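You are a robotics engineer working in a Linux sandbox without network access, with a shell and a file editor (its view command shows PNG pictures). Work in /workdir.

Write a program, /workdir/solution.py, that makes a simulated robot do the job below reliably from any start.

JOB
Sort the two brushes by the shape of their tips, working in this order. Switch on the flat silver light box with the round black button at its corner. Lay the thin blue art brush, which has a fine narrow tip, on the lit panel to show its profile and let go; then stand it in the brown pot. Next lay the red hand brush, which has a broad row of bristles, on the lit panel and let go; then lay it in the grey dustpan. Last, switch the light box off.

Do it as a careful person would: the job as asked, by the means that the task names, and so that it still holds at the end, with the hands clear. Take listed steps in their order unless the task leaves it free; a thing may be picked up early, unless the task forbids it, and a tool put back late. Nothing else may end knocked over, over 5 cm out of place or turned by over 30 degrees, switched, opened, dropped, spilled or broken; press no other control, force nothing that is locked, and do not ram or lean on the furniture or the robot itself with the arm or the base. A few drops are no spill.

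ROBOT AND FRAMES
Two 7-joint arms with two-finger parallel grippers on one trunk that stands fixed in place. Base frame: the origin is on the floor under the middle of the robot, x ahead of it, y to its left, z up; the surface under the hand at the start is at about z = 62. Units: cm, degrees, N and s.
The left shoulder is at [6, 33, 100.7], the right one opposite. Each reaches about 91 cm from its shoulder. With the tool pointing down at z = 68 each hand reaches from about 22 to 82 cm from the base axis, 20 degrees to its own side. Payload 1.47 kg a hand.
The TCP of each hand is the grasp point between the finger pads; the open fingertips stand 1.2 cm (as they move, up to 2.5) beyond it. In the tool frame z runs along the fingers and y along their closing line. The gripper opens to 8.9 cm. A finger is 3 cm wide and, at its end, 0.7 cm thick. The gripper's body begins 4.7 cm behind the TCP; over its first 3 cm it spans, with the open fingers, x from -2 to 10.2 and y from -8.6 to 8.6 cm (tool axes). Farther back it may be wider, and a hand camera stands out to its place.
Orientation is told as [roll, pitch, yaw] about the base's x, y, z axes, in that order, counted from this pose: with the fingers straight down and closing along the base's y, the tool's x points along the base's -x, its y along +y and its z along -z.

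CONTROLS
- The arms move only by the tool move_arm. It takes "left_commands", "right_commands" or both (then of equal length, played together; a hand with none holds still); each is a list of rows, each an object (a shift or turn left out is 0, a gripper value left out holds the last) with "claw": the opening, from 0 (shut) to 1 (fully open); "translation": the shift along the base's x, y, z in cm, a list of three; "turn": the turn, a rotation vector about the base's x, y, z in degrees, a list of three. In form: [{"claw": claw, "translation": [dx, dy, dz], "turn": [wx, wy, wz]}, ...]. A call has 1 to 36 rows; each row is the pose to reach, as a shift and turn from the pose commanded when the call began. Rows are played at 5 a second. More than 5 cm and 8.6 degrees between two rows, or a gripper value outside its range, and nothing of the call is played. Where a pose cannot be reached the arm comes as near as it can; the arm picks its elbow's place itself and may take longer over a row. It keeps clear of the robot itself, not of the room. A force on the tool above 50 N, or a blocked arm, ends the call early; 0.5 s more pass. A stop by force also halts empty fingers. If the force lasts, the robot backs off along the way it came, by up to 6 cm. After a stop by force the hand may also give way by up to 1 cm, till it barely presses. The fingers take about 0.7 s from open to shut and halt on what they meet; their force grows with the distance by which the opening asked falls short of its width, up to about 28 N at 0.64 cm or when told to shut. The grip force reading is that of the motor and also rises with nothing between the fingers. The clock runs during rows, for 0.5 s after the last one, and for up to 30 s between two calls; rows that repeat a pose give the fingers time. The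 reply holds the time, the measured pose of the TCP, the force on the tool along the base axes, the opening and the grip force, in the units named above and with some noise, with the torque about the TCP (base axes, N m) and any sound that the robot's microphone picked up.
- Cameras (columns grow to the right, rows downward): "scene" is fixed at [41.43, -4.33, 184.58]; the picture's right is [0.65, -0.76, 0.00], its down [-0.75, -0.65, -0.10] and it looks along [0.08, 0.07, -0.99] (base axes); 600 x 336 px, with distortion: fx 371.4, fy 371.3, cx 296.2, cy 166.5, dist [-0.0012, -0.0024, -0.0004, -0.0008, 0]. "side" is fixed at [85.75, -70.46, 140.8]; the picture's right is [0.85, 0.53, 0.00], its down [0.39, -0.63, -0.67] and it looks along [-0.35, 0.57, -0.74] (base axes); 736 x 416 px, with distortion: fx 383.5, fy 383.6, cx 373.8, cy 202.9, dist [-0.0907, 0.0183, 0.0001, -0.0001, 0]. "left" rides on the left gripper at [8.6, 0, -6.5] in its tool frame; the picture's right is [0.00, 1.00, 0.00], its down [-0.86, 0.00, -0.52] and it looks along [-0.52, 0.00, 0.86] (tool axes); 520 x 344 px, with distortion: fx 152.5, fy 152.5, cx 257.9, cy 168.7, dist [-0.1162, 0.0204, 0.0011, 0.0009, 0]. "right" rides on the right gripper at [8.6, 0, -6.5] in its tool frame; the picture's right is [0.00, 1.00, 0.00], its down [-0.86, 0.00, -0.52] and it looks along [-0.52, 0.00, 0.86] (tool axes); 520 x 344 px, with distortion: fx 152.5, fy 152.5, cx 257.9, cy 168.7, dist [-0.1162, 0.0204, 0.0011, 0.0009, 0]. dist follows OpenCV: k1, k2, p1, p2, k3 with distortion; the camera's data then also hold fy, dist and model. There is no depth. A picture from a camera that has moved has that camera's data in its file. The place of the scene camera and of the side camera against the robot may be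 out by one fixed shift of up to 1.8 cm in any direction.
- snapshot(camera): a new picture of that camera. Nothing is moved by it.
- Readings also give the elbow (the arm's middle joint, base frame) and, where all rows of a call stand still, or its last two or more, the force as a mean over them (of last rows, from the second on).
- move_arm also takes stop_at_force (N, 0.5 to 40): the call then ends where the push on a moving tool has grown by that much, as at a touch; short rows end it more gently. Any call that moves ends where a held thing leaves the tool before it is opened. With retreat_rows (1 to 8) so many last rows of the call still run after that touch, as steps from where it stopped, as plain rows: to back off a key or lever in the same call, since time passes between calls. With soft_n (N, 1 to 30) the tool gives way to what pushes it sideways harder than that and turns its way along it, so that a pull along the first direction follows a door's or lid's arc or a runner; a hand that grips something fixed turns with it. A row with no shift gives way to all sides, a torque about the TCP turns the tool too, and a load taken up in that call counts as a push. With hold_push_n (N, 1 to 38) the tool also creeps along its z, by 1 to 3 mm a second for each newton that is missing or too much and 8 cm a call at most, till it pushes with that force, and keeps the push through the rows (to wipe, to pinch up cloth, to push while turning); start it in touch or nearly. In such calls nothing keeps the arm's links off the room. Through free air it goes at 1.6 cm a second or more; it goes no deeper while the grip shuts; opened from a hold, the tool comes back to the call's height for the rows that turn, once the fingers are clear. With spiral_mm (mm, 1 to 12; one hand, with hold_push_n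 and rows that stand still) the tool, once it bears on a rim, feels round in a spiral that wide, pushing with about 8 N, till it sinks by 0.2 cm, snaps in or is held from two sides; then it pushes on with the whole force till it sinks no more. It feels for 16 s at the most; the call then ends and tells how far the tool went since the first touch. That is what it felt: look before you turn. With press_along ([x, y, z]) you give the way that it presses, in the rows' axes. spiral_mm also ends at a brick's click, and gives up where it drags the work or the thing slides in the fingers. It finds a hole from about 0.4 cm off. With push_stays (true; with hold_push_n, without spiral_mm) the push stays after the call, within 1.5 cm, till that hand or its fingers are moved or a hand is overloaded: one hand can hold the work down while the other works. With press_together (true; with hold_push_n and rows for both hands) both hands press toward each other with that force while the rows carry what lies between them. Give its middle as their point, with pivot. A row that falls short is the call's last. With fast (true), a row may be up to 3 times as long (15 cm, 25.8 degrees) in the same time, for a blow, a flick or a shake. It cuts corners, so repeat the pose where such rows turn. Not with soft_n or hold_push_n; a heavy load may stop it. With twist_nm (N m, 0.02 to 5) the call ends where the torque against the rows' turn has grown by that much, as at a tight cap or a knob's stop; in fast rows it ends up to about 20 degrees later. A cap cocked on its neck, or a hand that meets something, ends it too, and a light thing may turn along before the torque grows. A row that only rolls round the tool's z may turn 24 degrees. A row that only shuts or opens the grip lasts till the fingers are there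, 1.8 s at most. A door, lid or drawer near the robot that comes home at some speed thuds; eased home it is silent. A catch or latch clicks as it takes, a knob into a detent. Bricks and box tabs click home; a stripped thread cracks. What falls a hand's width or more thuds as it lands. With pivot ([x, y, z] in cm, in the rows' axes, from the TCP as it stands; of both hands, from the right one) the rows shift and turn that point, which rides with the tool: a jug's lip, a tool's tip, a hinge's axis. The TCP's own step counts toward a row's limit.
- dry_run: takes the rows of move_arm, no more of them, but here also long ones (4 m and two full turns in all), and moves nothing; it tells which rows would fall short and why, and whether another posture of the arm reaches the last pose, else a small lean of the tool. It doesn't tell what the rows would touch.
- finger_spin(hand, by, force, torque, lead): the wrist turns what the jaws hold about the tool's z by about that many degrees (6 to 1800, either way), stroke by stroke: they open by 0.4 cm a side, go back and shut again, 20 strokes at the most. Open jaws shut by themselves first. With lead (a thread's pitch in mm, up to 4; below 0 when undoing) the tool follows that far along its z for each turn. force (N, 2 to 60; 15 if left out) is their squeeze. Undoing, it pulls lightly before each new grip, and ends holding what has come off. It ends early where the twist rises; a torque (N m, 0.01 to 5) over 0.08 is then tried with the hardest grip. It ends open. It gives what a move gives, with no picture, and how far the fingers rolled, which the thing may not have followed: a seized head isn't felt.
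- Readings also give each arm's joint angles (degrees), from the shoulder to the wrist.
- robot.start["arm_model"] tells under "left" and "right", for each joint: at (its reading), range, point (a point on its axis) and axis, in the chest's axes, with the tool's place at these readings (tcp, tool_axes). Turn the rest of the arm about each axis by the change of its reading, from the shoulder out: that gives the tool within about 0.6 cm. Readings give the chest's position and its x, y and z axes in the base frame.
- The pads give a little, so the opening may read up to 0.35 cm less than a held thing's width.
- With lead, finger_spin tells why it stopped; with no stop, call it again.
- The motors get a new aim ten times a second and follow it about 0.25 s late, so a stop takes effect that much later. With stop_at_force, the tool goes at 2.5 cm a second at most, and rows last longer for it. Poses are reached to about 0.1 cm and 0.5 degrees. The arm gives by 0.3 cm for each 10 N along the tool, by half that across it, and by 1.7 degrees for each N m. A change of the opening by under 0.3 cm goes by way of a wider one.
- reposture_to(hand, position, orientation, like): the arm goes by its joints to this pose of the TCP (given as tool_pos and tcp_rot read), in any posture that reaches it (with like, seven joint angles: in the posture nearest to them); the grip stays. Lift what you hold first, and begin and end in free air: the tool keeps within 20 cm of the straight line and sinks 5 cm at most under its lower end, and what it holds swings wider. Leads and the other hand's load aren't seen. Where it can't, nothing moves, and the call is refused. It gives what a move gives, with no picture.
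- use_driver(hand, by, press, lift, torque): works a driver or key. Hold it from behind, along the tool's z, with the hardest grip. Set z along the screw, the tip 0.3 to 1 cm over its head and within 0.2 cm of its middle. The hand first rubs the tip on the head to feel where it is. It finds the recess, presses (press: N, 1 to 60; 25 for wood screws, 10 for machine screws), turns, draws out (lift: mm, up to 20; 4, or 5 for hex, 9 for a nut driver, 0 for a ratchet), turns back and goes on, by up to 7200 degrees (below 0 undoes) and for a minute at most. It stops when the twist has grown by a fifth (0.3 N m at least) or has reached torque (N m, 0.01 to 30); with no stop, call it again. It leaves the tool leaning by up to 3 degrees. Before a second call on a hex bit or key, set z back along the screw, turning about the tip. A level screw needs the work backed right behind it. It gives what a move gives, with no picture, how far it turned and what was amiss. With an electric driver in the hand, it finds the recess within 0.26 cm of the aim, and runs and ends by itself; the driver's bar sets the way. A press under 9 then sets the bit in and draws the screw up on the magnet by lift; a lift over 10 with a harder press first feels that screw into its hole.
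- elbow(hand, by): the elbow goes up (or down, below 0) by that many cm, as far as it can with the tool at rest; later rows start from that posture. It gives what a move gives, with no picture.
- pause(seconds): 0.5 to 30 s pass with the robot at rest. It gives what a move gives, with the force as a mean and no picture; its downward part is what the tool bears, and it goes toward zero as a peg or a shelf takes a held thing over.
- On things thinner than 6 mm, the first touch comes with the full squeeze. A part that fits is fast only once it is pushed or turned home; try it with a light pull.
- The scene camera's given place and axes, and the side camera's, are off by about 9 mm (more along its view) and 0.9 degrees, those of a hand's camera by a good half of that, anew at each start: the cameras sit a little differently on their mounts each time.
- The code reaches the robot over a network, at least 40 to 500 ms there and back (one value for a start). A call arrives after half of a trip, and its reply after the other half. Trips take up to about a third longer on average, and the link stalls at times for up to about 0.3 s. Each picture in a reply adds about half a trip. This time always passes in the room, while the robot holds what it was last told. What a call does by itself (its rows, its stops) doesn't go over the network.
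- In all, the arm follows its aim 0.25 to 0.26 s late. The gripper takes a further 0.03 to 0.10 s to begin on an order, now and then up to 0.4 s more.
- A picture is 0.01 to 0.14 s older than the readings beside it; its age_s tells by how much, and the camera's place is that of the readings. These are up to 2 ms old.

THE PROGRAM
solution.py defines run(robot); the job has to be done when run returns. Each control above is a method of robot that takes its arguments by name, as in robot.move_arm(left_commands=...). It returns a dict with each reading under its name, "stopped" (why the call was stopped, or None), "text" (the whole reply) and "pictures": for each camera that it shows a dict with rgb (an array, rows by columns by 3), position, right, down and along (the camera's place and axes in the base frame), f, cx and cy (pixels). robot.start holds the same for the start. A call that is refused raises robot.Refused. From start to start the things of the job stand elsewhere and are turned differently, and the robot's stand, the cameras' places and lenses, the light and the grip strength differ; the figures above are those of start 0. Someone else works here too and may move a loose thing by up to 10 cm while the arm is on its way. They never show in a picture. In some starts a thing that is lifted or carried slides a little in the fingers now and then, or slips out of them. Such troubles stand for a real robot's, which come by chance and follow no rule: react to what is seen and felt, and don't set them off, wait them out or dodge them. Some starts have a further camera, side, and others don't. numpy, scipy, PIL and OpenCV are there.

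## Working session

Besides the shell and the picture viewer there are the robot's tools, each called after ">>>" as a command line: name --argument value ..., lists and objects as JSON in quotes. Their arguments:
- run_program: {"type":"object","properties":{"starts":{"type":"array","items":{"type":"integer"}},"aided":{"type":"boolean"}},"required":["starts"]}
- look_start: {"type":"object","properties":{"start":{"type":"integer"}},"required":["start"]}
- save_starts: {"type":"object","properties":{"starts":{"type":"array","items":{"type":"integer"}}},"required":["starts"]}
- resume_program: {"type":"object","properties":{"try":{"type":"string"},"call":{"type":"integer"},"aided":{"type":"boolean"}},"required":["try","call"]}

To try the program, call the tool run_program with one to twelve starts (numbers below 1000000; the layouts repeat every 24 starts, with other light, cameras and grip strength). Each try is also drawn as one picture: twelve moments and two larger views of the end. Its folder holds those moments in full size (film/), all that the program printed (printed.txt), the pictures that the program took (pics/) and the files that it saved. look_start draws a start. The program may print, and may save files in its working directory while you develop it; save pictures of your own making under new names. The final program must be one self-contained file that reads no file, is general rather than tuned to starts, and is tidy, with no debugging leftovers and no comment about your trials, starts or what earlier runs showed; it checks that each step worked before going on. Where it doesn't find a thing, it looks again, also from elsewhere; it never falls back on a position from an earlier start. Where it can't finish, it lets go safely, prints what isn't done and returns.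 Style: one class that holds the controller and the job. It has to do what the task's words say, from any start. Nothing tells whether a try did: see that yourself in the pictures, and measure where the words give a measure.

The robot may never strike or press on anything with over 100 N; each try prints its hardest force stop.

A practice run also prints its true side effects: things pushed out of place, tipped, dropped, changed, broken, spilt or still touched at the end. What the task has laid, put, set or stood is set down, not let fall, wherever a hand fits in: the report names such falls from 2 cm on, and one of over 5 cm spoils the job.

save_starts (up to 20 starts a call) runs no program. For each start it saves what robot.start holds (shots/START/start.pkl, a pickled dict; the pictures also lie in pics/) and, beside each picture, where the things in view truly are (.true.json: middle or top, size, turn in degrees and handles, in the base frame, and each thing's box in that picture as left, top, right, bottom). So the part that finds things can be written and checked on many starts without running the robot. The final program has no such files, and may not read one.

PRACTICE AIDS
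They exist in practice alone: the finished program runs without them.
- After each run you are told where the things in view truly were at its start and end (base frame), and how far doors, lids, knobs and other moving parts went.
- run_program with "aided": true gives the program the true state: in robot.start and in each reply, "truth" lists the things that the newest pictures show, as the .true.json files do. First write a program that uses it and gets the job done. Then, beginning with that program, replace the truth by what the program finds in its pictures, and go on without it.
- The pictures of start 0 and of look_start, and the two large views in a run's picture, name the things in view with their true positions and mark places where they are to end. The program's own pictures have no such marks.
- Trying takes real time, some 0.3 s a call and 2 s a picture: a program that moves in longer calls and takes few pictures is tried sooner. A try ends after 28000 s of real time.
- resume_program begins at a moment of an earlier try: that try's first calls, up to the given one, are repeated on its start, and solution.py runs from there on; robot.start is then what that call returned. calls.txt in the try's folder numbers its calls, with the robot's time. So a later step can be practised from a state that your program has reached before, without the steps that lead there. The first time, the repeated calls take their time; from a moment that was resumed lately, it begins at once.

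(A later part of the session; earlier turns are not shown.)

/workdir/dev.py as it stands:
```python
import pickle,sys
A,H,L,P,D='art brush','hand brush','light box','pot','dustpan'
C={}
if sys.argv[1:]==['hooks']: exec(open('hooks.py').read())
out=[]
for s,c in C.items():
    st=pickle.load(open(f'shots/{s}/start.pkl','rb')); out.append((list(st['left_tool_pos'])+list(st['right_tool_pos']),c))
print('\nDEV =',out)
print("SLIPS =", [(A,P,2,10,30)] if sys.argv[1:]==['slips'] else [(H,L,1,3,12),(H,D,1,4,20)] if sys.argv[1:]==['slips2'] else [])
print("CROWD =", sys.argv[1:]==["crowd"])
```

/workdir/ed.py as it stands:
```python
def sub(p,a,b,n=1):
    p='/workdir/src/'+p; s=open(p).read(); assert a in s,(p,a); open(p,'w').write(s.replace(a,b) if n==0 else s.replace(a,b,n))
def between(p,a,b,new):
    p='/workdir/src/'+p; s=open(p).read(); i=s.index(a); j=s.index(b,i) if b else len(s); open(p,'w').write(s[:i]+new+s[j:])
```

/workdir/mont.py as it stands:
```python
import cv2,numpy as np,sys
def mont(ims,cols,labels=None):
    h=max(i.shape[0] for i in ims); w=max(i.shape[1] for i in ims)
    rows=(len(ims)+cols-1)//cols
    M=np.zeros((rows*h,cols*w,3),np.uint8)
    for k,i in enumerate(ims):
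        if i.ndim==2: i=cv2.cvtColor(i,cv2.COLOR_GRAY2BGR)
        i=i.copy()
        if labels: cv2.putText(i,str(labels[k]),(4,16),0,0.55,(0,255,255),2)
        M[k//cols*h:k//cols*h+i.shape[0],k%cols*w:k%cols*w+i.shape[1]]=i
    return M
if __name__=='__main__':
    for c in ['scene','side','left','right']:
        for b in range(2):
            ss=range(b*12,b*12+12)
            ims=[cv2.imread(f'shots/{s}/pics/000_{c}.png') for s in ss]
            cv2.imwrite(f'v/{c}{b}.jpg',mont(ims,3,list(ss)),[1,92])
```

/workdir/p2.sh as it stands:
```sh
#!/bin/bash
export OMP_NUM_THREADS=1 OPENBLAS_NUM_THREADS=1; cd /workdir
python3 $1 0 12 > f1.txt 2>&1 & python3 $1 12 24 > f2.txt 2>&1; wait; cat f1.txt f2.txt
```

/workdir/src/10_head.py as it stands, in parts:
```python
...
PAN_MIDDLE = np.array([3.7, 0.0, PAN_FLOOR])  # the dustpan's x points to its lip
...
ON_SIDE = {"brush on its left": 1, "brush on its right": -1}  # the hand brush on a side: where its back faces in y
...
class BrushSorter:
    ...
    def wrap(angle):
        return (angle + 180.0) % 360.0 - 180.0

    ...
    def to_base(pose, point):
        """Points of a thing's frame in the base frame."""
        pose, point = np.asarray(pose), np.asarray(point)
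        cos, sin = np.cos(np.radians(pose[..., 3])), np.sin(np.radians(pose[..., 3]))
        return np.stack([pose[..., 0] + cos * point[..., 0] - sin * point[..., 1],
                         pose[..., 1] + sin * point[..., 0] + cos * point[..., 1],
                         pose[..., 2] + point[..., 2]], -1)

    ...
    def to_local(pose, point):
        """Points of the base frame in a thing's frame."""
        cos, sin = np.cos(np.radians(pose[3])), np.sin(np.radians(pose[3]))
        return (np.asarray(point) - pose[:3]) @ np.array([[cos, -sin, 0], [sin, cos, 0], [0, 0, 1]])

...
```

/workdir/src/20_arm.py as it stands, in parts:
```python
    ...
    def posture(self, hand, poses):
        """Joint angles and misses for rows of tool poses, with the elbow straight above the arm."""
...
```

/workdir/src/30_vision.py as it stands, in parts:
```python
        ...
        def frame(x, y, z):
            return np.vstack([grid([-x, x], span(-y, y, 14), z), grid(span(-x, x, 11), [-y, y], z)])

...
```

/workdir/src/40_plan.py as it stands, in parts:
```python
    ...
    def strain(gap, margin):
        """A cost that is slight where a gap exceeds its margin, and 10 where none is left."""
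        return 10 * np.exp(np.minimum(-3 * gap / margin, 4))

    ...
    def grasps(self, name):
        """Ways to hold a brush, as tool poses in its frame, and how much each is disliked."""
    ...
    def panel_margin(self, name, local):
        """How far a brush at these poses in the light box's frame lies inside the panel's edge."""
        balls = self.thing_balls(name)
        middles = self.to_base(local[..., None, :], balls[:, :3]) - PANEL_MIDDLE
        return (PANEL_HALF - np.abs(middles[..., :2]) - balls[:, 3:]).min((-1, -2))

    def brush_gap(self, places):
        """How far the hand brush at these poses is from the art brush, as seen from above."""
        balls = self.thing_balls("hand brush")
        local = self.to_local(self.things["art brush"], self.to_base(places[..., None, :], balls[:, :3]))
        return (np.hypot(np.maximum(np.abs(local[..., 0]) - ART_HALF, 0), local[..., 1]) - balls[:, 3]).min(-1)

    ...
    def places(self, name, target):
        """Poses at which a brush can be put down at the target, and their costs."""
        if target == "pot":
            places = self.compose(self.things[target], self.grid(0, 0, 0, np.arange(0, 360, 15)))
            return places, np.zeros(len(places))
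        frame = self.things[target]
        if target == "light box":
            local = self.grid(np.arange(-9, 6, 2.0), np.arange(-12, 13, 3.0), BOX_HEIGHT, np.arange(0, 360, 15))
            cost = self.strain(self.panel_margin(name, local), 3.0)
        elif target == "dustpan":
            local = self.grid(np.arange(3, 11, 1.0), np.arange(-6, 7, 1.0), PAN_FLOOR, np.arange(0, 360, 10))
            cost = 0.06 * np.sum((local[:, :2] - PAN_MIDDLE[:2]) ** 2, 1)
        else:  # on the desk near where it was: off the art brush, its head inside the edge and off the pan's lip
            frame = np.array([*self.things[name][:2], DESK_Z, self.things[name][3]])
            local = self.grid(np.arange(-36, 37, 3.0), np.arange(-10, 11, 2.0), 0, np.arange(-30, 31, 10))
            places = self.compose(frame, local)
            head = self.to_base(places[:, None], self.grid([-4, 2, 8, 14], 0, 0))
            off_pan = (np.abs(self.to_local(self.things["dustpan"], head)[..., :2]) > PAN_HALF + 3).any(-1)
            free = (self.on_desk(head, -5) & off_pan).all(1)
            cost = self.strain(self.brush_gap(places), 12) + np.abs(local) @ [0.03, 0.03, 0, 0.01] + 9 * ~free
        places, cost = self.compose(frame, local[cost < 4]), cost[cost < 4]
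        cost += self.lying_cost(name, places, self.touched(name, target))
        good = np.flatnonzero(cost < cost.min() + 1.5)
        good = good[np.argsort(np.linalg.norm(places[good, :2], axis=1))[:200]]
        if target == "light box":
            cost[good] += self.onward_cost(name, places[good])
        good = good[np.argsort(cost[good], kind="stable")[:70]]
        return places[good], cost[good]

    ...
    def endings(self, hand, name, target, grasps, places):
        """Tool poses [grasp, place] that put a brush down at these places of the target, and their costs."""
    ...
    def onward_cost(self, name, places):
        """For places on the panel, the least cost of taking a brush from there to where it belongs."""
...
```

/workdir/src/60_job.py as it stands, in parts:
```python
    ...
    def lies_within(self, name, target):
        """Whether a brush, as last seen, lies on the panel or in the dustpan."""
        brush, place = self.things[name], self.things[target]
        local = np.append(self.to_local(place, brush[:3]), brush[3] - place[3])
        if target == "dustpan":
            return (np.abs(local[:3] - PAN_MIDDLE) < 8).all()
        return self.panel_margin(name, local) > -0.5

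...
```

```bash
cd /workdir && cat > /tmp/e.py <<'EOF'
from ed import *
sub('40_plan.py',"""            cost = 0.06 * np.sum((local[:, :2] - PAN_MIDDLE[:2]) ** 2, 1)
""","""            middle, head = self.pan_offsets(local)
            cost = middle ** 2 @ [0.09, 0.04, 0] + 0.04 * head[:, 0] ** 2 - (self.form[name] != name)
""")
sub('40_plan.py',"""    def brush_gap(self, places):
""","""    def pan_offsets(self, local):
        \"\"\"How far off the dustpan's middle the hand brush's middle and head lie, at these poses in its frame.\"\"\"
        aside = 1.3 * ON_SIDE.get(self.form["hand brush"], 0)
        return [self.to_base(local, point) - PAN_MIDDLE for point in ([0, aside, 0], [6.3, 0, 0])]

    def brush_gap(self, places):
""")
sub('60_job.py',"""            return (np.abs(local[:3] - PAN_MIDDLE) < 8).all()
""","""            return np.abs(self.pan_offsets(local)).max() < 7
""")
EOF
PYTHONPATH=. python3 /tmp/e.py && time ./p2.sh t36.py
```

```text
 0 m  5.0, 4.0 h  2.8 a -110 c 3.0  | m  8.0, 1.0 h  4.0 a -130 c 4.6  | m  9.1, 3.3 h  4.8 a -120 c 4.8  | m  8.0, 2.8 h  5.0 a -130 c 5.4 
 1 m  5.0, 4.0 h  2.8 a -110 c 3.8  | m  9.0,-2.0 h  5.0 a  130 c 5.4  | m  8.0,-2.8 h  5.0 a  130 c 6.7  | m  9.1,-3.4 h  4.9 a  120 c 6.5 
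 2 m  5.0, 4.0 h  2.8 a -110 c 3.5  | m  9.0, 2.0 h  5.0 a -130 c 4.9  | m  9.1, 3.3 h  4.9 a -120 c 6.1  | m  8.0, 2.8 h  5.0 a -130 c 5.6 
 3 m  5.0, 4.0 h  2.8 a -110 c 3.3  | m  9.0, 2.0 h  5.0 a -130 c 5.1  | m  9.1, 3.4 h  4.8 a -120 c 6.0  | m  9.1,-3.4 h  4.8 a  120 c 6.1 
 4 m  6.0, 4.0 h  3.8 a -110 c 4.3  | m  8.0, 1.0 h  4.0 a -130 c 5.8  | m  9.0,-2.8 h  6.0 a  130 c 7.5  | m 10.1,-3.4 h  5.8 a  120 c 7.8 
 5 m  5.0,-4.0 h  2.8 a  110 c 4.7  | m  8.0, 1.0 h  4.0 a -130 c 5.6  | m  8.0,-2.8 h  5.0 a  130 c 7.4  | m  9.1,-3.3 h  4.9 a  120 c 6.3 
 6 m  5.0, 4.0 h  2.8 a -110 c 3.4  | m  9.0, 2.0 h  5.0 a -130 c 4.8  | m  8.0,-2.8 h  5.0 a  130 c 6.1  | m  9.1,-3.3 h  4.9 a  120 c 6.3 
 7 m  5.0, 4.0 h  2.8 a -110 c 3.8  | m  8.0, 1.0 h  4.0 a -130 c 5.5  | m  9.1, 3.4 h  4.9 a -120 c 6.8  | m  8.0, 2.8 h  5.0 a -130 c 6.3 
 8 m  8.0,-4.0 h  4.8 a  120 c 6.4  | m  9.0, 2.0 h  5.0 a -130 c 6.9  | m  8.0,-2.8 h  5.0 a  130 c33.4! | m  9.1,-3.4 h  4.8 a  120 c10.0 
 9 m  7.0, 3.0 h  3.8 a -120 c 4.8  | m  8.0, 1.0 h  4.0 a -130 c 5.8  | m  9.1, 3.4 h  4.8 a -120 c 7.5  | m  8.0, 2.8 h  5.0 a -130 c 6.2 
10 m  5.0, 4.0 h  2.8 a -110 c 3.3  | m  9.0, 2.0 h  5.0 a -130 c 5.2  | m  8.0,-2.8 h  5.0 a  130 c 6.1  | m  9.1,-3.4 h  4.8 a  120 c 6.1 
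11 m  5.0, 4.0 h  2.8 a -110 c 3.5  | m  9.0, 2.0 h  5.0 a -130 c 5.3  | m  9.1, 3.3 h  4.8 a -120 c 5.9  | m  8.0, 2.8 h  5.0 a -130 c 5.6 
12 m  5.0, 4.0 h  2.8 a -110 c 2.9  | m  8.0, 1.0 h  4.0 a -130 c 4.6  | m  9.1, 3.3 h  4.8 a -120 c 4.7  | m  8.0, 2.8 h  5.0 a -130 c 5.6 
13 m  5.0, 4.0 h  2.8 a -110 c 2.7  | m  8.0, 1.0 h  4.0 a -130 c 4.5  | m  8.0,-2.8 h  5.0 a  130 c 4.9  | m  9.1,-3.4 h  4.8 a  120 c 4.9 
14 m  5.0,-4.0 h  2.8 a  110 c 3.0  | m  8.0,-1.0 h  4.0 a  130 c 4.3  | m  8.0,-2.8 h  5.0 a  130 c 4.9  | m  9.1,-3.4 h  4.8 a  120 c 4.6 
15 m  5.0, 4.0 h  2.8 a -110 c 2.9  | m  8.0, 1.0 h  4.0 a -130 c 4.3  | m  9.1, 3.4 h  4.9 a -120 c 4.5  | m  8.0, 2.8 h  5.0 a -130 c 4.6 
16 m  5.0, 4.0 h  2.8 a -110 c 2.7  | m  8.0, 1.0 h  4.0 a -130 c 4.0  | m  9.1, 3.3 h  4.9 a -120 c 4.7  | m  9.1,-3.3 h  4.8 a  120 c 4.9 
17 m  5.0, 4.0 h  2.8 a -110 c 2.7  | m  8.0, 1.0 h  4.0 a -130 c 4.1  | m  8.0,-2.8 h  5.0 a  130 c 5.0  | m  9.1,-3.4 h  4.9 a  120 c 5.2 
18 m  5.0, 4.0 h  2.8 a -110 c 3.5  | m  9.0, 2.0 h  5.0 a -130 c 5.1  | m  9.1, 3.3 h  4.8 a -120 c 6.1  | m  8.0, 2.8 h  5.0 a -130 c 6.0 
19 m  6.0,-4.0 h  3.8 a  110 c 3.5  | m  8.0,-1.0 h  4.0 a  130 c 4.6  | m  9.1, 3.4 h  4.9 a -120 c 6.1  | m  8.0, 2.8 h  5.0 a -130 c 6.1 
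20 m  5.0, 4.0 h  2.8 a -110 c 3.0  | m  8.0, 1.0 h  4.0 a -130 c 4.3  | m  9.1, 3.4 h  4.9 a -120 c 4.4  | m  8.0, 2.8 h  5.0 a -130 c 5.1 
21 m  5.0,-4.0 h  2.8 a  110 c 2.9  | m  8.0,-1.0 h  4.0 a  130 c 4.4  | m  8.0,-2.8 h  5.0 a  130 c 4.7  | m  9.1,-3.4 h  4.8 a  120 c 4.5 
22 m  5.0,-4.0 h  2.8 a  110 c 5.1  | m  8.0,-1.0 h  4.0 a  130 c 7.1  | m  8.3, 3.8 h  5.9 a -100 c13.1  | m  9.1,-3.4 h  4.8 a  120 c 6.5 
23 m  5.0, 4.0 h  2.8 a -110 c 3.7  | m  9.0, 2.0 h  5.0 a -130 c 5.4  | m  9.1, 3.4 h  4.9 a -120 c 6.4  | m  8.0, 2.8 h  5.0 a -130 c 6.1 
real	3m19.996s
user	6m20.348s
sys	0m5.657s
```

```bash
cd /workdir && python3 - <<'EOF'
import glob,cv2
from mont import mont
ims=[];labs=[]
for r in ['042_start152','042_start153','042_start149','042_start150','043_start163','043_start165']:
    f=sorted(glob.glob(f'runs/{r}/pics/*.png'))[-3]; ims.append(cv2.resize(cv2.imread(f),(520,344))); labs.append(r)
cv2.imwrite('v/a.jpg',mont(ims,3,labs),[1,88])
EOF
```

```text
(no output)
```

View /workdir/v/a.jpg

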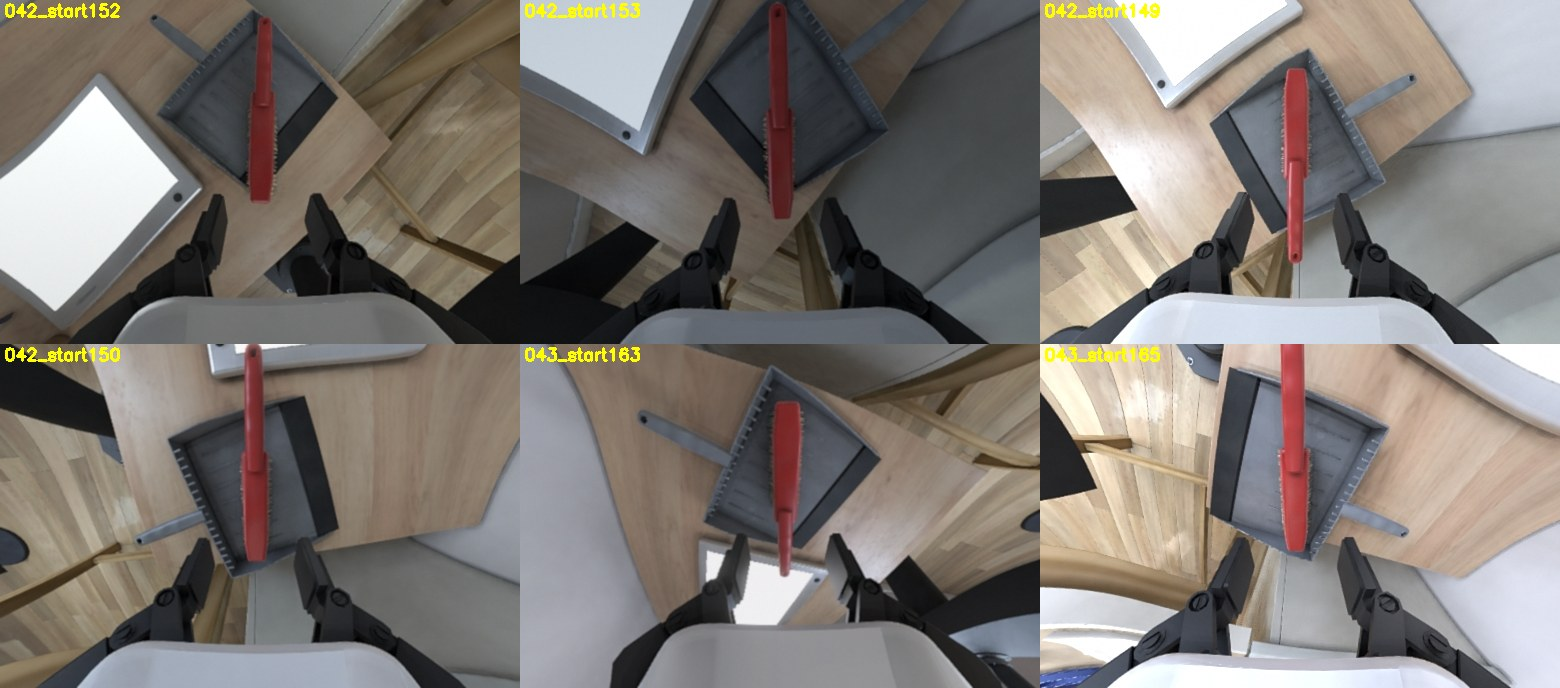

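```bash
cd /workdir && cat > t37.py <<'EOF'
import sys; from fz import *
np.set_printoptions(precision=1,suppress=True,linewidth=200)
for seed,form in [(8,'brush on its left'),(22,'brush on its left'),(8,'brush on its right'),(8,'hand brush')]:
    B=F(seed,0); B.solids['lamp']=(5.0,[(0,0,1,0,0,9,8)])
    B.things={**B.T,'robot':np.zeros(4)}; B.form=dict(B.TF); B.form['hand brush']=form
    B.things['art brush']=B.T['pot'].copy(); B.form['art brush']='standing brush'
    D=B.things['dustpan']; n='hand brush'
    pl,fit=B.places(n,'dustpan'); G,dis=B.grasps(n)
    print(seed,form,D,len(pl))
    for h in M.HANDS:
        poses,c=B.endings(h,n,'dustpan',G,pl); tot=c+fit+dis[:,None]
        for k in np.argsort(tot.min(1))[:4]:
            j=tot[k].argmin(); q=B.posture(h,poses[k,j][None])[0][0]
            print('  ',h,G[k],B.to_local(D,pl[j,:3])[:2],round(B.wrap(pl[j,3]-D[3])),f'dis {dis[k]:.1f} fit {fit[j]:.1f} c {c[k,j]:.1f}',poses[k,j],q.round())
    P,k=B.places(n,'light box'); print('   panel',P[:3],k[:3],B.onward_cost(n,P[:3]))
EOF
python3 t37.py
```

```text
8 brush on its left [ 72.2 -27.2  62.  186. ] 27
   left [  3.1   0.    3.1 180.  -42. ] [ 9. -2.] 130 dis 1.6 fit 3.0 c 27.7 [ 65.2 -28.3  65.4 496.  -42. ] [46. 88.  0. 43. -4.  7.  6.]
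   left [  3.1   0.    4.9 180.  -42. ] [ 9. -2.] 130 dis 3.4 fit 3.0 c 37.9 [ 65.2 -28.3  67.2 496.  -42. ] [46. 91.  0. 36. -5. 12.  6.]
   left [  5.1   0.    3.1 180.  -42. ] [10. -2.] 130 dis 2.4 fit 4.0 c 346.7 [ 65.7 -29.8  65.4 496.  -42. ] [ 47. 101.   0.  20.  -3.  18.   5.]
   left [  5.1   0.    4.9 180.  -42. ] [10. -2.] 130 dis 4.2 fit 4.0 c 430.3 [ 65.7 -29.8  67.2 496.  -42. ] [ 47. 100.   0.  18.  -3.  20.   5.]
   right [  4.5   0.    2.8 180.    0. ] [8. 4.] -120 dis 0.3 fit 2.7 c 0.4 [ 66.5 -27.9  65.1 606.    0. ] [  5.  55.   0.  90.  -0.  35. -61.]
   right [4.5 0.  2.8 0.  0. ] [8. 4.] -120 dis 0.3 fit 2.7 c 0.4 [ 66.5 -27.9  65.1 426.    0. ] [  5.  55.   0.  90.  -0.  35. 119.]
   right [  4.   0.   3. 180. -15.] [8. 4.] -120 dis 0.8 fit 2.7 c 0.2 [ 66.2 -28.4  65.3 606.  -15. ] [  2.  52.   0.  97.  30.  28. -90.]
   right [ 4.  0.  3.  0. 15.] [8. 4.] -120 dis 0.8 fit 2.7 c 0.2 [ 66.2 -28.4  65.3 426.   15. ] [ 2. 52.  0. 97. 30. 28. 90.]
   panel [[ 75.9   9.2  64.2 254.9]
 [ 77.9   9.2  64.2 254.9]
 [ 77.9   9.2  64.2  74.9]] [14.1 14.1 14.1] [14. 14. 14.]
22 brush on its left [ 81.8 -33.3  62.  187.4] 28
   left [  3.1   0.    4.9 180.  -42. ] [10. -3.] 130 dis 3.4 fit 4.3 c 666.6 [ 73.8 -33.7  67.2 497.4 -42. ] [ 45. 102.   0.   9.  -2.  31.   3.]
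   left [  3.1   0.    3.1 180.  -42. ] [10. -3.] 130 dis 1.6 fit 4.3 c 672.6 [ 73.8 -33.7  65.4 497.4 -42. ] [ 45. 103.   0.   9.  -2.  30.   3.]
   left [  5.1   0.    4.9 180.  -42. ] [10. -3.] 130 dis 4.2 fit 4.3 c 689.1 [ 75.2 -35.1  67.2 497.4 -42. ] [ 45. 102.   0.   8.  -1.  34.   3.]
   left [  3.5   0.    5.  180.  -30. ] [10. -3.] 130 dis 3.0 fit 4.3 c 693.9 [ 74.  -34.   67.3 497.4 -30. ] [45. 99.  0.  6. -1. 48.  3.]
   right [  4.   0.   3. 180. -15.] [ 9. -2.] 130 dis 0.8 fit 3.0 c 0.1 [ 75.5 -35.2  65.3 497.4 -15. ] [  0.  65.   0.  72. -19.  33.  58.]
   right [ 4.  0.  3.  0. 15.] [ 9. -2.] 130 dis 0.8 fit 3.0 c 0.1 [ 75.5 -35.2  65.3 317.4  15. ] [   0.   65.    0.   72.  -19.   33. -122.]
   right [ 3.6  0.   3.1  0.  25. ] [ 9. -2.] 130 dis 1.1 fit 3.0 c 0.1 [ 75.3 -34.9  65.4 317.4  25. ] [   0.   63.    0.   79.  -42.   25. -100.]
   right [  3.5   0.    3.2 180.  -30. ] [ 9. -2.] 130 dis 1.2 fit 3.0 c 0.1 [ 75.2 -34.8  65.5 497.4 -30. ] [  1.  62.   0.  81. -56.  24.  93.]
   panel [[ 75.4   5.3  64.2 254.7]
 [ 77.4   5.2  64.2  74.7]
 [ 77.4   5.2  64.2 254.7]] [14.1 14.1 14.1] [14. 14. 14.]
8 brush on its right [ 72.2 -27.2  62.  186. ] 26
   left [  3.1   0.    4.9 180.  -42. ] [ 8. -6.] 120 dis 3.4 fit 3.8 c 10.7 [ 65.4 -24.6  67.2 486.  -42. ] [ 45.  88.   0.  40.  30.  12. -36.]
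   left [  3.1   0.    3.1 180.  -42. ] [ 9. -2.] 130 dis 1.6 fit 4.0 c 27.7 [ 65.2 -28.3  65.4 496.  -42. ] [46. 88.  0. 43. -4.  7.  6.]
   left [  5.1   0.    4.9 180.  -42. ] [ 7. -6.] 120 dis 4.2 fit 3.9 c 32.1 [ 67.6 -26.1  67.2 486.  -42. ] [ 44.  87.   0.  41.  25.  11. -32.]
   left [  5.1   0.    3.1 180.  -42. ] [ 8. -6.] 120 dis 2.4 fit 3.8 c 143.6 [ 66.6 -26.2  65.4 486.  -42. ] [ 44.  97.   0.  25.  19.  17. -25.]
   right [  4.5   0.    2.8 180.    0. ] [ 8. -4.] 120 dis 0.3 fit 2.6 c 0.4 [ 66.4 -27.7  65.1 486.    0. ] [ 5. 55.  0. 90. -0. 35. 59.]
   right [4.5 0.  2.8 0.  0. ] [ 8. -4.] 120 dis 0.3 fit 2.6 c 0.4 [ 66.4 -27.7  65.1 306.    0. ] [   5.   55.    0.   90.   -0.   35. -121.]
   right [  4.   0.   3. 180. -15.] [ 8. -4.] 120 dis 0.8 fit 2.6 c 0.1 [ 66.1 -27.3  65.3 486.  -15. ] [  8.  52.   0.  97. -30.  27.  88.]
   right [ 4.  0.  3.  0. 15.] [ 8. -4.] 120 dis 0.8 fit 2.6 c 0.1 [ 66.1 -27.3  65.3 306.   15. ] [  7.  52.   0.  97. -30.  27. -92.]
   panel [[ 71.9   9.2  64.2  59.9]
 [ 77.9   9.2  64.2 104.9]
 [ 77.9   9.2  64.2 284.9]] [10.2 14.1 14.1] [ 9.1 14.  14. ]
8 hand brush [ 72.2 -27.2  62.  186. ] 40
   left [ -0.6   0.    6.5 180.  -42. ] [ 8. -4.] 120 dis 2.3 fit 2.5 c 0.8 [ 63.4 -23.6  68.8 486.  -42. ] [ 47.  78.   0.  56.  46.   7. -51.]
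   left [  1.4   0.    6.5 180.  -42. ] [ 8. -5.] 120 dis 1.5 fit 2.8 c 1.8 [ 64.5 -24.2  68.8 486.  -42. ] [ 46.  81.   0.  50.  37.   9. -43.]
   left [ -0.2   0.    6.6 180.  -30. ] [ 8. -5.] 120 dis 2.0 fit 2.8 c 2.1 [ 63.6 -22.9  68.9 486.  -30. ] [ 44.  78.   0.  50.  13.  23. -21.]
   left [-0.   0.   6.5  0.  25. ] [ 7. -6.] 120 dis 1.8 fit 2.9 c 19.4 [ 64.6 -22.   68.8 306.   25. ] [ 42.  84.   0.  37.   8.  36. 163.]
   right [  3.    0.    6.2 180.    0. ] [ 5. -4.] 110 dis 0.3 fit 1.4 c 0.3 [ 68.1 -26.5  68.5 476.    0. ] [ 6. 53.  0. 86. -0. 41. 70.]
   right [3.  0.  6.2 0.  0. ] [ 5. -4.] 110 dis 0.3 fit 1.4 c 0.3 [ 68.1 -26.5  68.5 296.    0. ] [   6.   53.    0.   86.   -0.   41. -110.]
   right [ 2.4  0.   6.5  0.  15. ] [ 5. -4.] 110 dis 0.7 fit 1.4 c 0.2 [ 67.8 -25.9  68.8 296.   15. ] [ 10.  51.   0.  91. -25.  36. -86.]
   right [  2.4   0.    6.5 180.  -15. ] [ 5. -4.] 110 dis 0.7 fit 1.4 c 0.2 [ 67.8 -25.9  68.8 476.  -15. ] [ 10.  51.   0.  91. -25.  36.  94.]
   panel [[ 77.9   3.2  64.2 314.9]
 [ 77.9  15.2  64.2  44.9]
 [ 77.9  12.2  64.2  44.9]] [7.2 7.4 8.1] [5.8 5.9 6.6]
```

```bash
cd /workdir && cat > /tmp/e.py <<'EOF'
from ed import *
sub('40_plan.py',"""            cost = self.strain(self.panel_margin(name, local), 3.0)
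""","""            cost = self.strain(self.panel_margin(name, local), 3.0 if name == "art brush" else 1.5)
""")
EOF
PYTHONPATH=. python3 /tmp/e.py && python3 t37.py | grep -A2 panel; time ./p2.sh t36.py
```

```text
   panel [[ 69.9   6.2  64.2 269.9]
 [ 75.9   9.2  64.2 254.9]
 [ 77.9   9.2  64.2 254.9]] [ 6.9 14.  14. ] [ 6.2 14.  14. ]
--
   panel [[ 69.4   2.3  64.2 269.7]
 [ 71.4   2.3  64.2  89.7]
 [ 75.4   5.3  64.2 254.7]] [ 9.3 11.3 14. ] [ 8.6 10.6 14. ]
--
   panel [[ 71.9   6.2  64.2  59.9]
 [ 69.9   9.2  64.2  74.9]
 [ 77.9   3.2  64.2 224.9]] [6.7 7.4 8.4] [5.5 7.1 7.2]
--
   panel [[ 71.9   6.2  64.2 254.9]
 [ 69.9   6.2  64.2 269.9]
 [ 71.9   6.2  64.2  74.9]] [4.3 5.3 6. ] [4.  4.6 5.7]
 0 m  5.0, 4.0 h  2.8 a -110 c 3.0  | m  8.0, 1.0 h  4.0 a -130 c 4.4  | m  9.1, 3.3 h  4.8 a -120 c 4.8  | m  8.0, 2.8 h  5.0 a -130 c 5.0 
 1 m  5.0, 4.0 h  2.8 a -110 c 3.8  | m  9.0,-2.0 h  5.0 a  130 c 5.4  | m  8.0,-2.8 h  5.0 a  130 c 5.9  | m  9.1,-3.4 h  4.9 a  120 c 6.5 
 2 m  5.0, 4.0 h  2.8 a -110 c 3.5  | m  9.0, 2.0 h  5.0 a -130 c 4.9  | m  9.1, 3.3 h  4.9 a -120 c 4.6  | m  8.0, 2.8 h  5.0 a -130 c 5.2 
 3 m  5.0, 4.0 h  2.8 a -110 c 3.3  | m  9.0, 2.0 h  5.0 a -130 c 4.8  | m  9.1, 3.4 h  4.8 a -120 c 4.9  | m  9.1,-3.4 h  4.8 a  120 c 6.1 
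 4 m  5.0, 4.0 h  2.8 a -110 c 3.4  | m  8.0, 1.0 h  4.0 a -130 c 4.9  | m  8.0,-2.8 h  5.0 a  130 c 5.9  | m  9.1,-3.4 h  4.9 a  120 c 6.6 
 5 m  5.0,-4.0 h  2.8 a  110 c 4.7  | m  8.0, 1.0 h  4.0 a -130 c 5.6  | m  8.0,-2.8 h  5.0 a  130 c 4.9  | m  9.1,-3.3 h  4.9 a  120 c 5.8 
 6 m  5.0, 4.0 h  2.8 a -110 c 3.4  | m  9.0, 2.0 h  5.0 a -130 c 4.8  | m  9.1, 3.3 h  4.8 a -120 c 5.1  | m  9.1,-3.3 h  4.9 a  120 c 5.8 
 7 m  5.0, 4.0 h  2.8 a -110 c 3.8  | m  8.0, 1.0 h  4.0 a -130 c 5.5  | m  9.1, 3.4 h  4.9 a -120 c 6.7  | m  8.0, 2.8 h  5.0 a -130 c 6.1 
 8 m  6.0,-4.0 h  3.8 a  110 c 4.5  | m  9.0,-2.0 h  5.0 a  130 c 5.8  | m  8.0,-2.8 h  5.0 a  130 c 7.2  | m  9.1,-3.4 h  4.8 a  120 c 8.7 
 9 m  7.0, 3.0 h  3.9 a -120 c 4.4  | m 10.0, 0.0 h  5.2 a  140 c 6.0  | m  9.1, 3.4 h  4.8 a -120 c 6.2  | m  8.0, 2.8 h  5.0 a -130 c 5.7 
10 m  5.0, 4.0 h  2.8 a -110 c 3.3  | m  9.0, 2.0 h  5.0 a -130 c 4.9  | m  8.0,-2.8 h  5.0 a  130 c 5.3  | m  9.1,-3.4 h  4.8 a  120 c 6.1 
11 m  5.0, 4.0 h  2.8 a -110 c 3.5  | m  9.0, 2.0 h  5.0 a -130 c 5.0  | m  9.1, 3.3 h  4.8 a -120 c 4.8  | m  8.0, 2.8 h  5.0 a -130 c 5.6 
12 m  5.0, 4.0 h  2.8 a -110 c 2.9  | m  8.0, 1.0 h  4.0 a -130 c 4.4  | m  9.1, 3.3 h  4.8 a -120 c 4.5  | m  8.0, 2.8 h  5.0 a -130 c 5.0 
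13 m  5.0, 4.0 h  2.8 a -110 c 2.6  | m  8.0, 1.0 h  4.0 a -130 c 4.5  | m  8.0,-2.8 h  5.0 a  130 c 4.9  | m  9.1,-3.4 h  4.8 a  120 c 4.9 
14 m  5.0,-4.0 h  2.8 a  110 c 3.0  | m  8.0,-1.0 h  4.0 a  130 c 4.2  | m  8.0,-2.8 h  5.0 a  130 c 4.6  | m  9.1,-3.4 h  4.8 a  120 c 4.3 
15 m  5.0, 4.0 h  2.8 a -110 c 2.9  | m  8.0, 1.0 h  4.0 a -130 c 4.3  | m  9.1, 3.4 h  4.9 a -120 c 4.5  | m  8.0, 2.8 h  5.0 a -130 c 4.6 
16 m  5.0, 4.0 h  2.8 a -110 c 2.7  | m  8.0, 1.0 h  4.0 a -130 c 4.0  | m  9.1, 3.3 h  4.9 a -120 c 4.7  | m  9.1,-3.3 h  4.8 a  120 c 4.8 
17 m  5.0, 4.0 h  2.8 a -110 c 2.7  | m  8.0, 1.0 h  4.0 a -130 c 4.0  | m  8.0,-2.8 h  5.0 a  130 c 5.0  | m  9.1,-3.4 h  4.9 a  120 c 5.0 
18 m  5.0, 4.0 h  2.8 a -110 c 3.5  | m  9.0, 2.0 h  5.0 a -130 c 5.1  | m  9.1, 3.3 h  4.8 a -120 c 5.9  | m  8.0, 2.8 h  5.0 a -130 c 5.6 
19 m  6.0,-4.0 h  3.8 a  110 c 3.5  | m  8.0,-1.0 h  4.0 a  130 c 4.6  | m  9.1, 3.4 h  4.9 a -120 c 5.3  | m  8.0, 2.8 h  5.0 a -130 c 5.4 
20 m  5.0, 4.0 h  2.8 a -110 c 2.9  | m  8.0, 1.0 h  4.0 a -130 c 4.2  | m  9.1, 3.4 h  4.9 a -120 c 4.4  | m  8.0, 2.8 h  5.0 a -130 c 4.6 
21 m  5.0,-4.0 h  2.8 a  110 c 2.9  | m  8.0,-1.0 h  4.0 a  130 c 4.3  | m  8.0,-2.8 h  5.0 a  130 c 4.7  | m  9.1,-3.4 h  4.8 a  120 c 4.5 
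22 m  5.0,-4.0 h  2.8 a  110 c 4.7  | m  8.0,-1.0 h  4.0 a  130 c 6.2  | m  9.0,-2.8 h  6.0 a  130 c 9.6  | m  9.1,-3.4 h  4.8 a  120 c 6.4 
23 m  5.0, 4.0 h  2.8 a -110 c 3.7  | m  9.0, 2.0 h  5.0 a -130 c 5.4  | m  9.1, 3.4 h  4.9 a -120 c 5.1  | m  8.0, 2.8 h  5.0 a -130 c 6.1 
real	4m4.321s
user	7m22.510s
sys	0m12.230s
```

```bash
cd /workdir && ls && cat build.sh && wc -l src/*.py && diff <(cat bak/src_1810/*.py) <(cat src/*.py)
```

```text
bak
bd.py
build.sh
debug_tail.py
dev.py
dm.py
ds.py
e1.txt
e2.sh
e2.txt
eb.py
ec.py
ed.py
ef.py
eg.py
eg1.txt
eg2.txt
eh.py
es.py
ev.py
f.txt
f0.txt
f1.txt
f2.txt
fin.sh
fs.sh
fz.py
fz.sh
fz1.txt
fz2.out
hooks.py
kin.py
layouts.pkl
levels.pkl
lg.py
m.py
mm.py
mont.py
mv.sh
p2.sh
pics
probe_base.py
res0.pkl
res16.pkl
rp.py
runs
sb.sh
shots
sl.sh
solution.py
src
start0
starts.pkl
t1.py
t10.py
t11.py
t12.py
t13.py
t14.py
t15.py
t16.py
t17.py
t18.py
t19.py
t2.py
t20.py
t21.py
t22.py
t23.py
t24.py
t25.py
t26.py
t27.py
t28.py
t29.py
t3.py
t30.py
t31.py
t32.py
t33.py
t34.py
t35.py
t36.py
t37.py
t4.py
t5.py
t6.py
t7.py
t8.py
t9.py
tab.py
tp.py
tv.py
tvs.py
v
vis.py
#!/bin/bash
cd /workdir
if [ "$1" = final ]; then cat src/*.py > solution.py; else cat src/*.py debug_tail.py > solution.py; python3 dev.py $1 >> solution.py; fi
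python3 -c "import solution" && wc -l solution.py
  175 src/10_head.py
  134 src/20_arm.py
  373 src/30_vision.py
  278 src/40_plan.py
  119 src/50_move.py
  367 src/60_job.py
 1446 total
771a772,776
>     def pan_offsets(self, local):
>         """How far off the dustpan's middle the hand brush's middle and head lie, at these poses in its frame."""
>         aside = 1.3 * ON_SIDE.get(self.form["hand brush"], 0)
>         return [self.to_base(local, point) - PAN_MIDDLE for point in ([0, aside, 0], [6.3, 0, 0])]
> 
792c797
<             cost = self.strain(self.panel_margin(name, local), 3.0)
---
>             cost = self.strain(self.panel_margin(name, local), 3.0 if name == "art brush" else 1.5)
795c800,801
<             cost = 0.06 * np.sum((local[:, :2] - PAN_MIDDLE[:2]) ** 2, 1)
---
>             middle, head = self.pan_offsets(local)
>             cost = middle ** 2 @ [0.09, 0.04, 0] + 0.04 * head[:, 0] ** 2 - (self.form[name] != name)
1199c1205
<             return (np.abs(local[:3] - PAN_MIDDLE) < 8).all()
---
>             return np.abs(self.pan_offsets(local)).max() < 7
```

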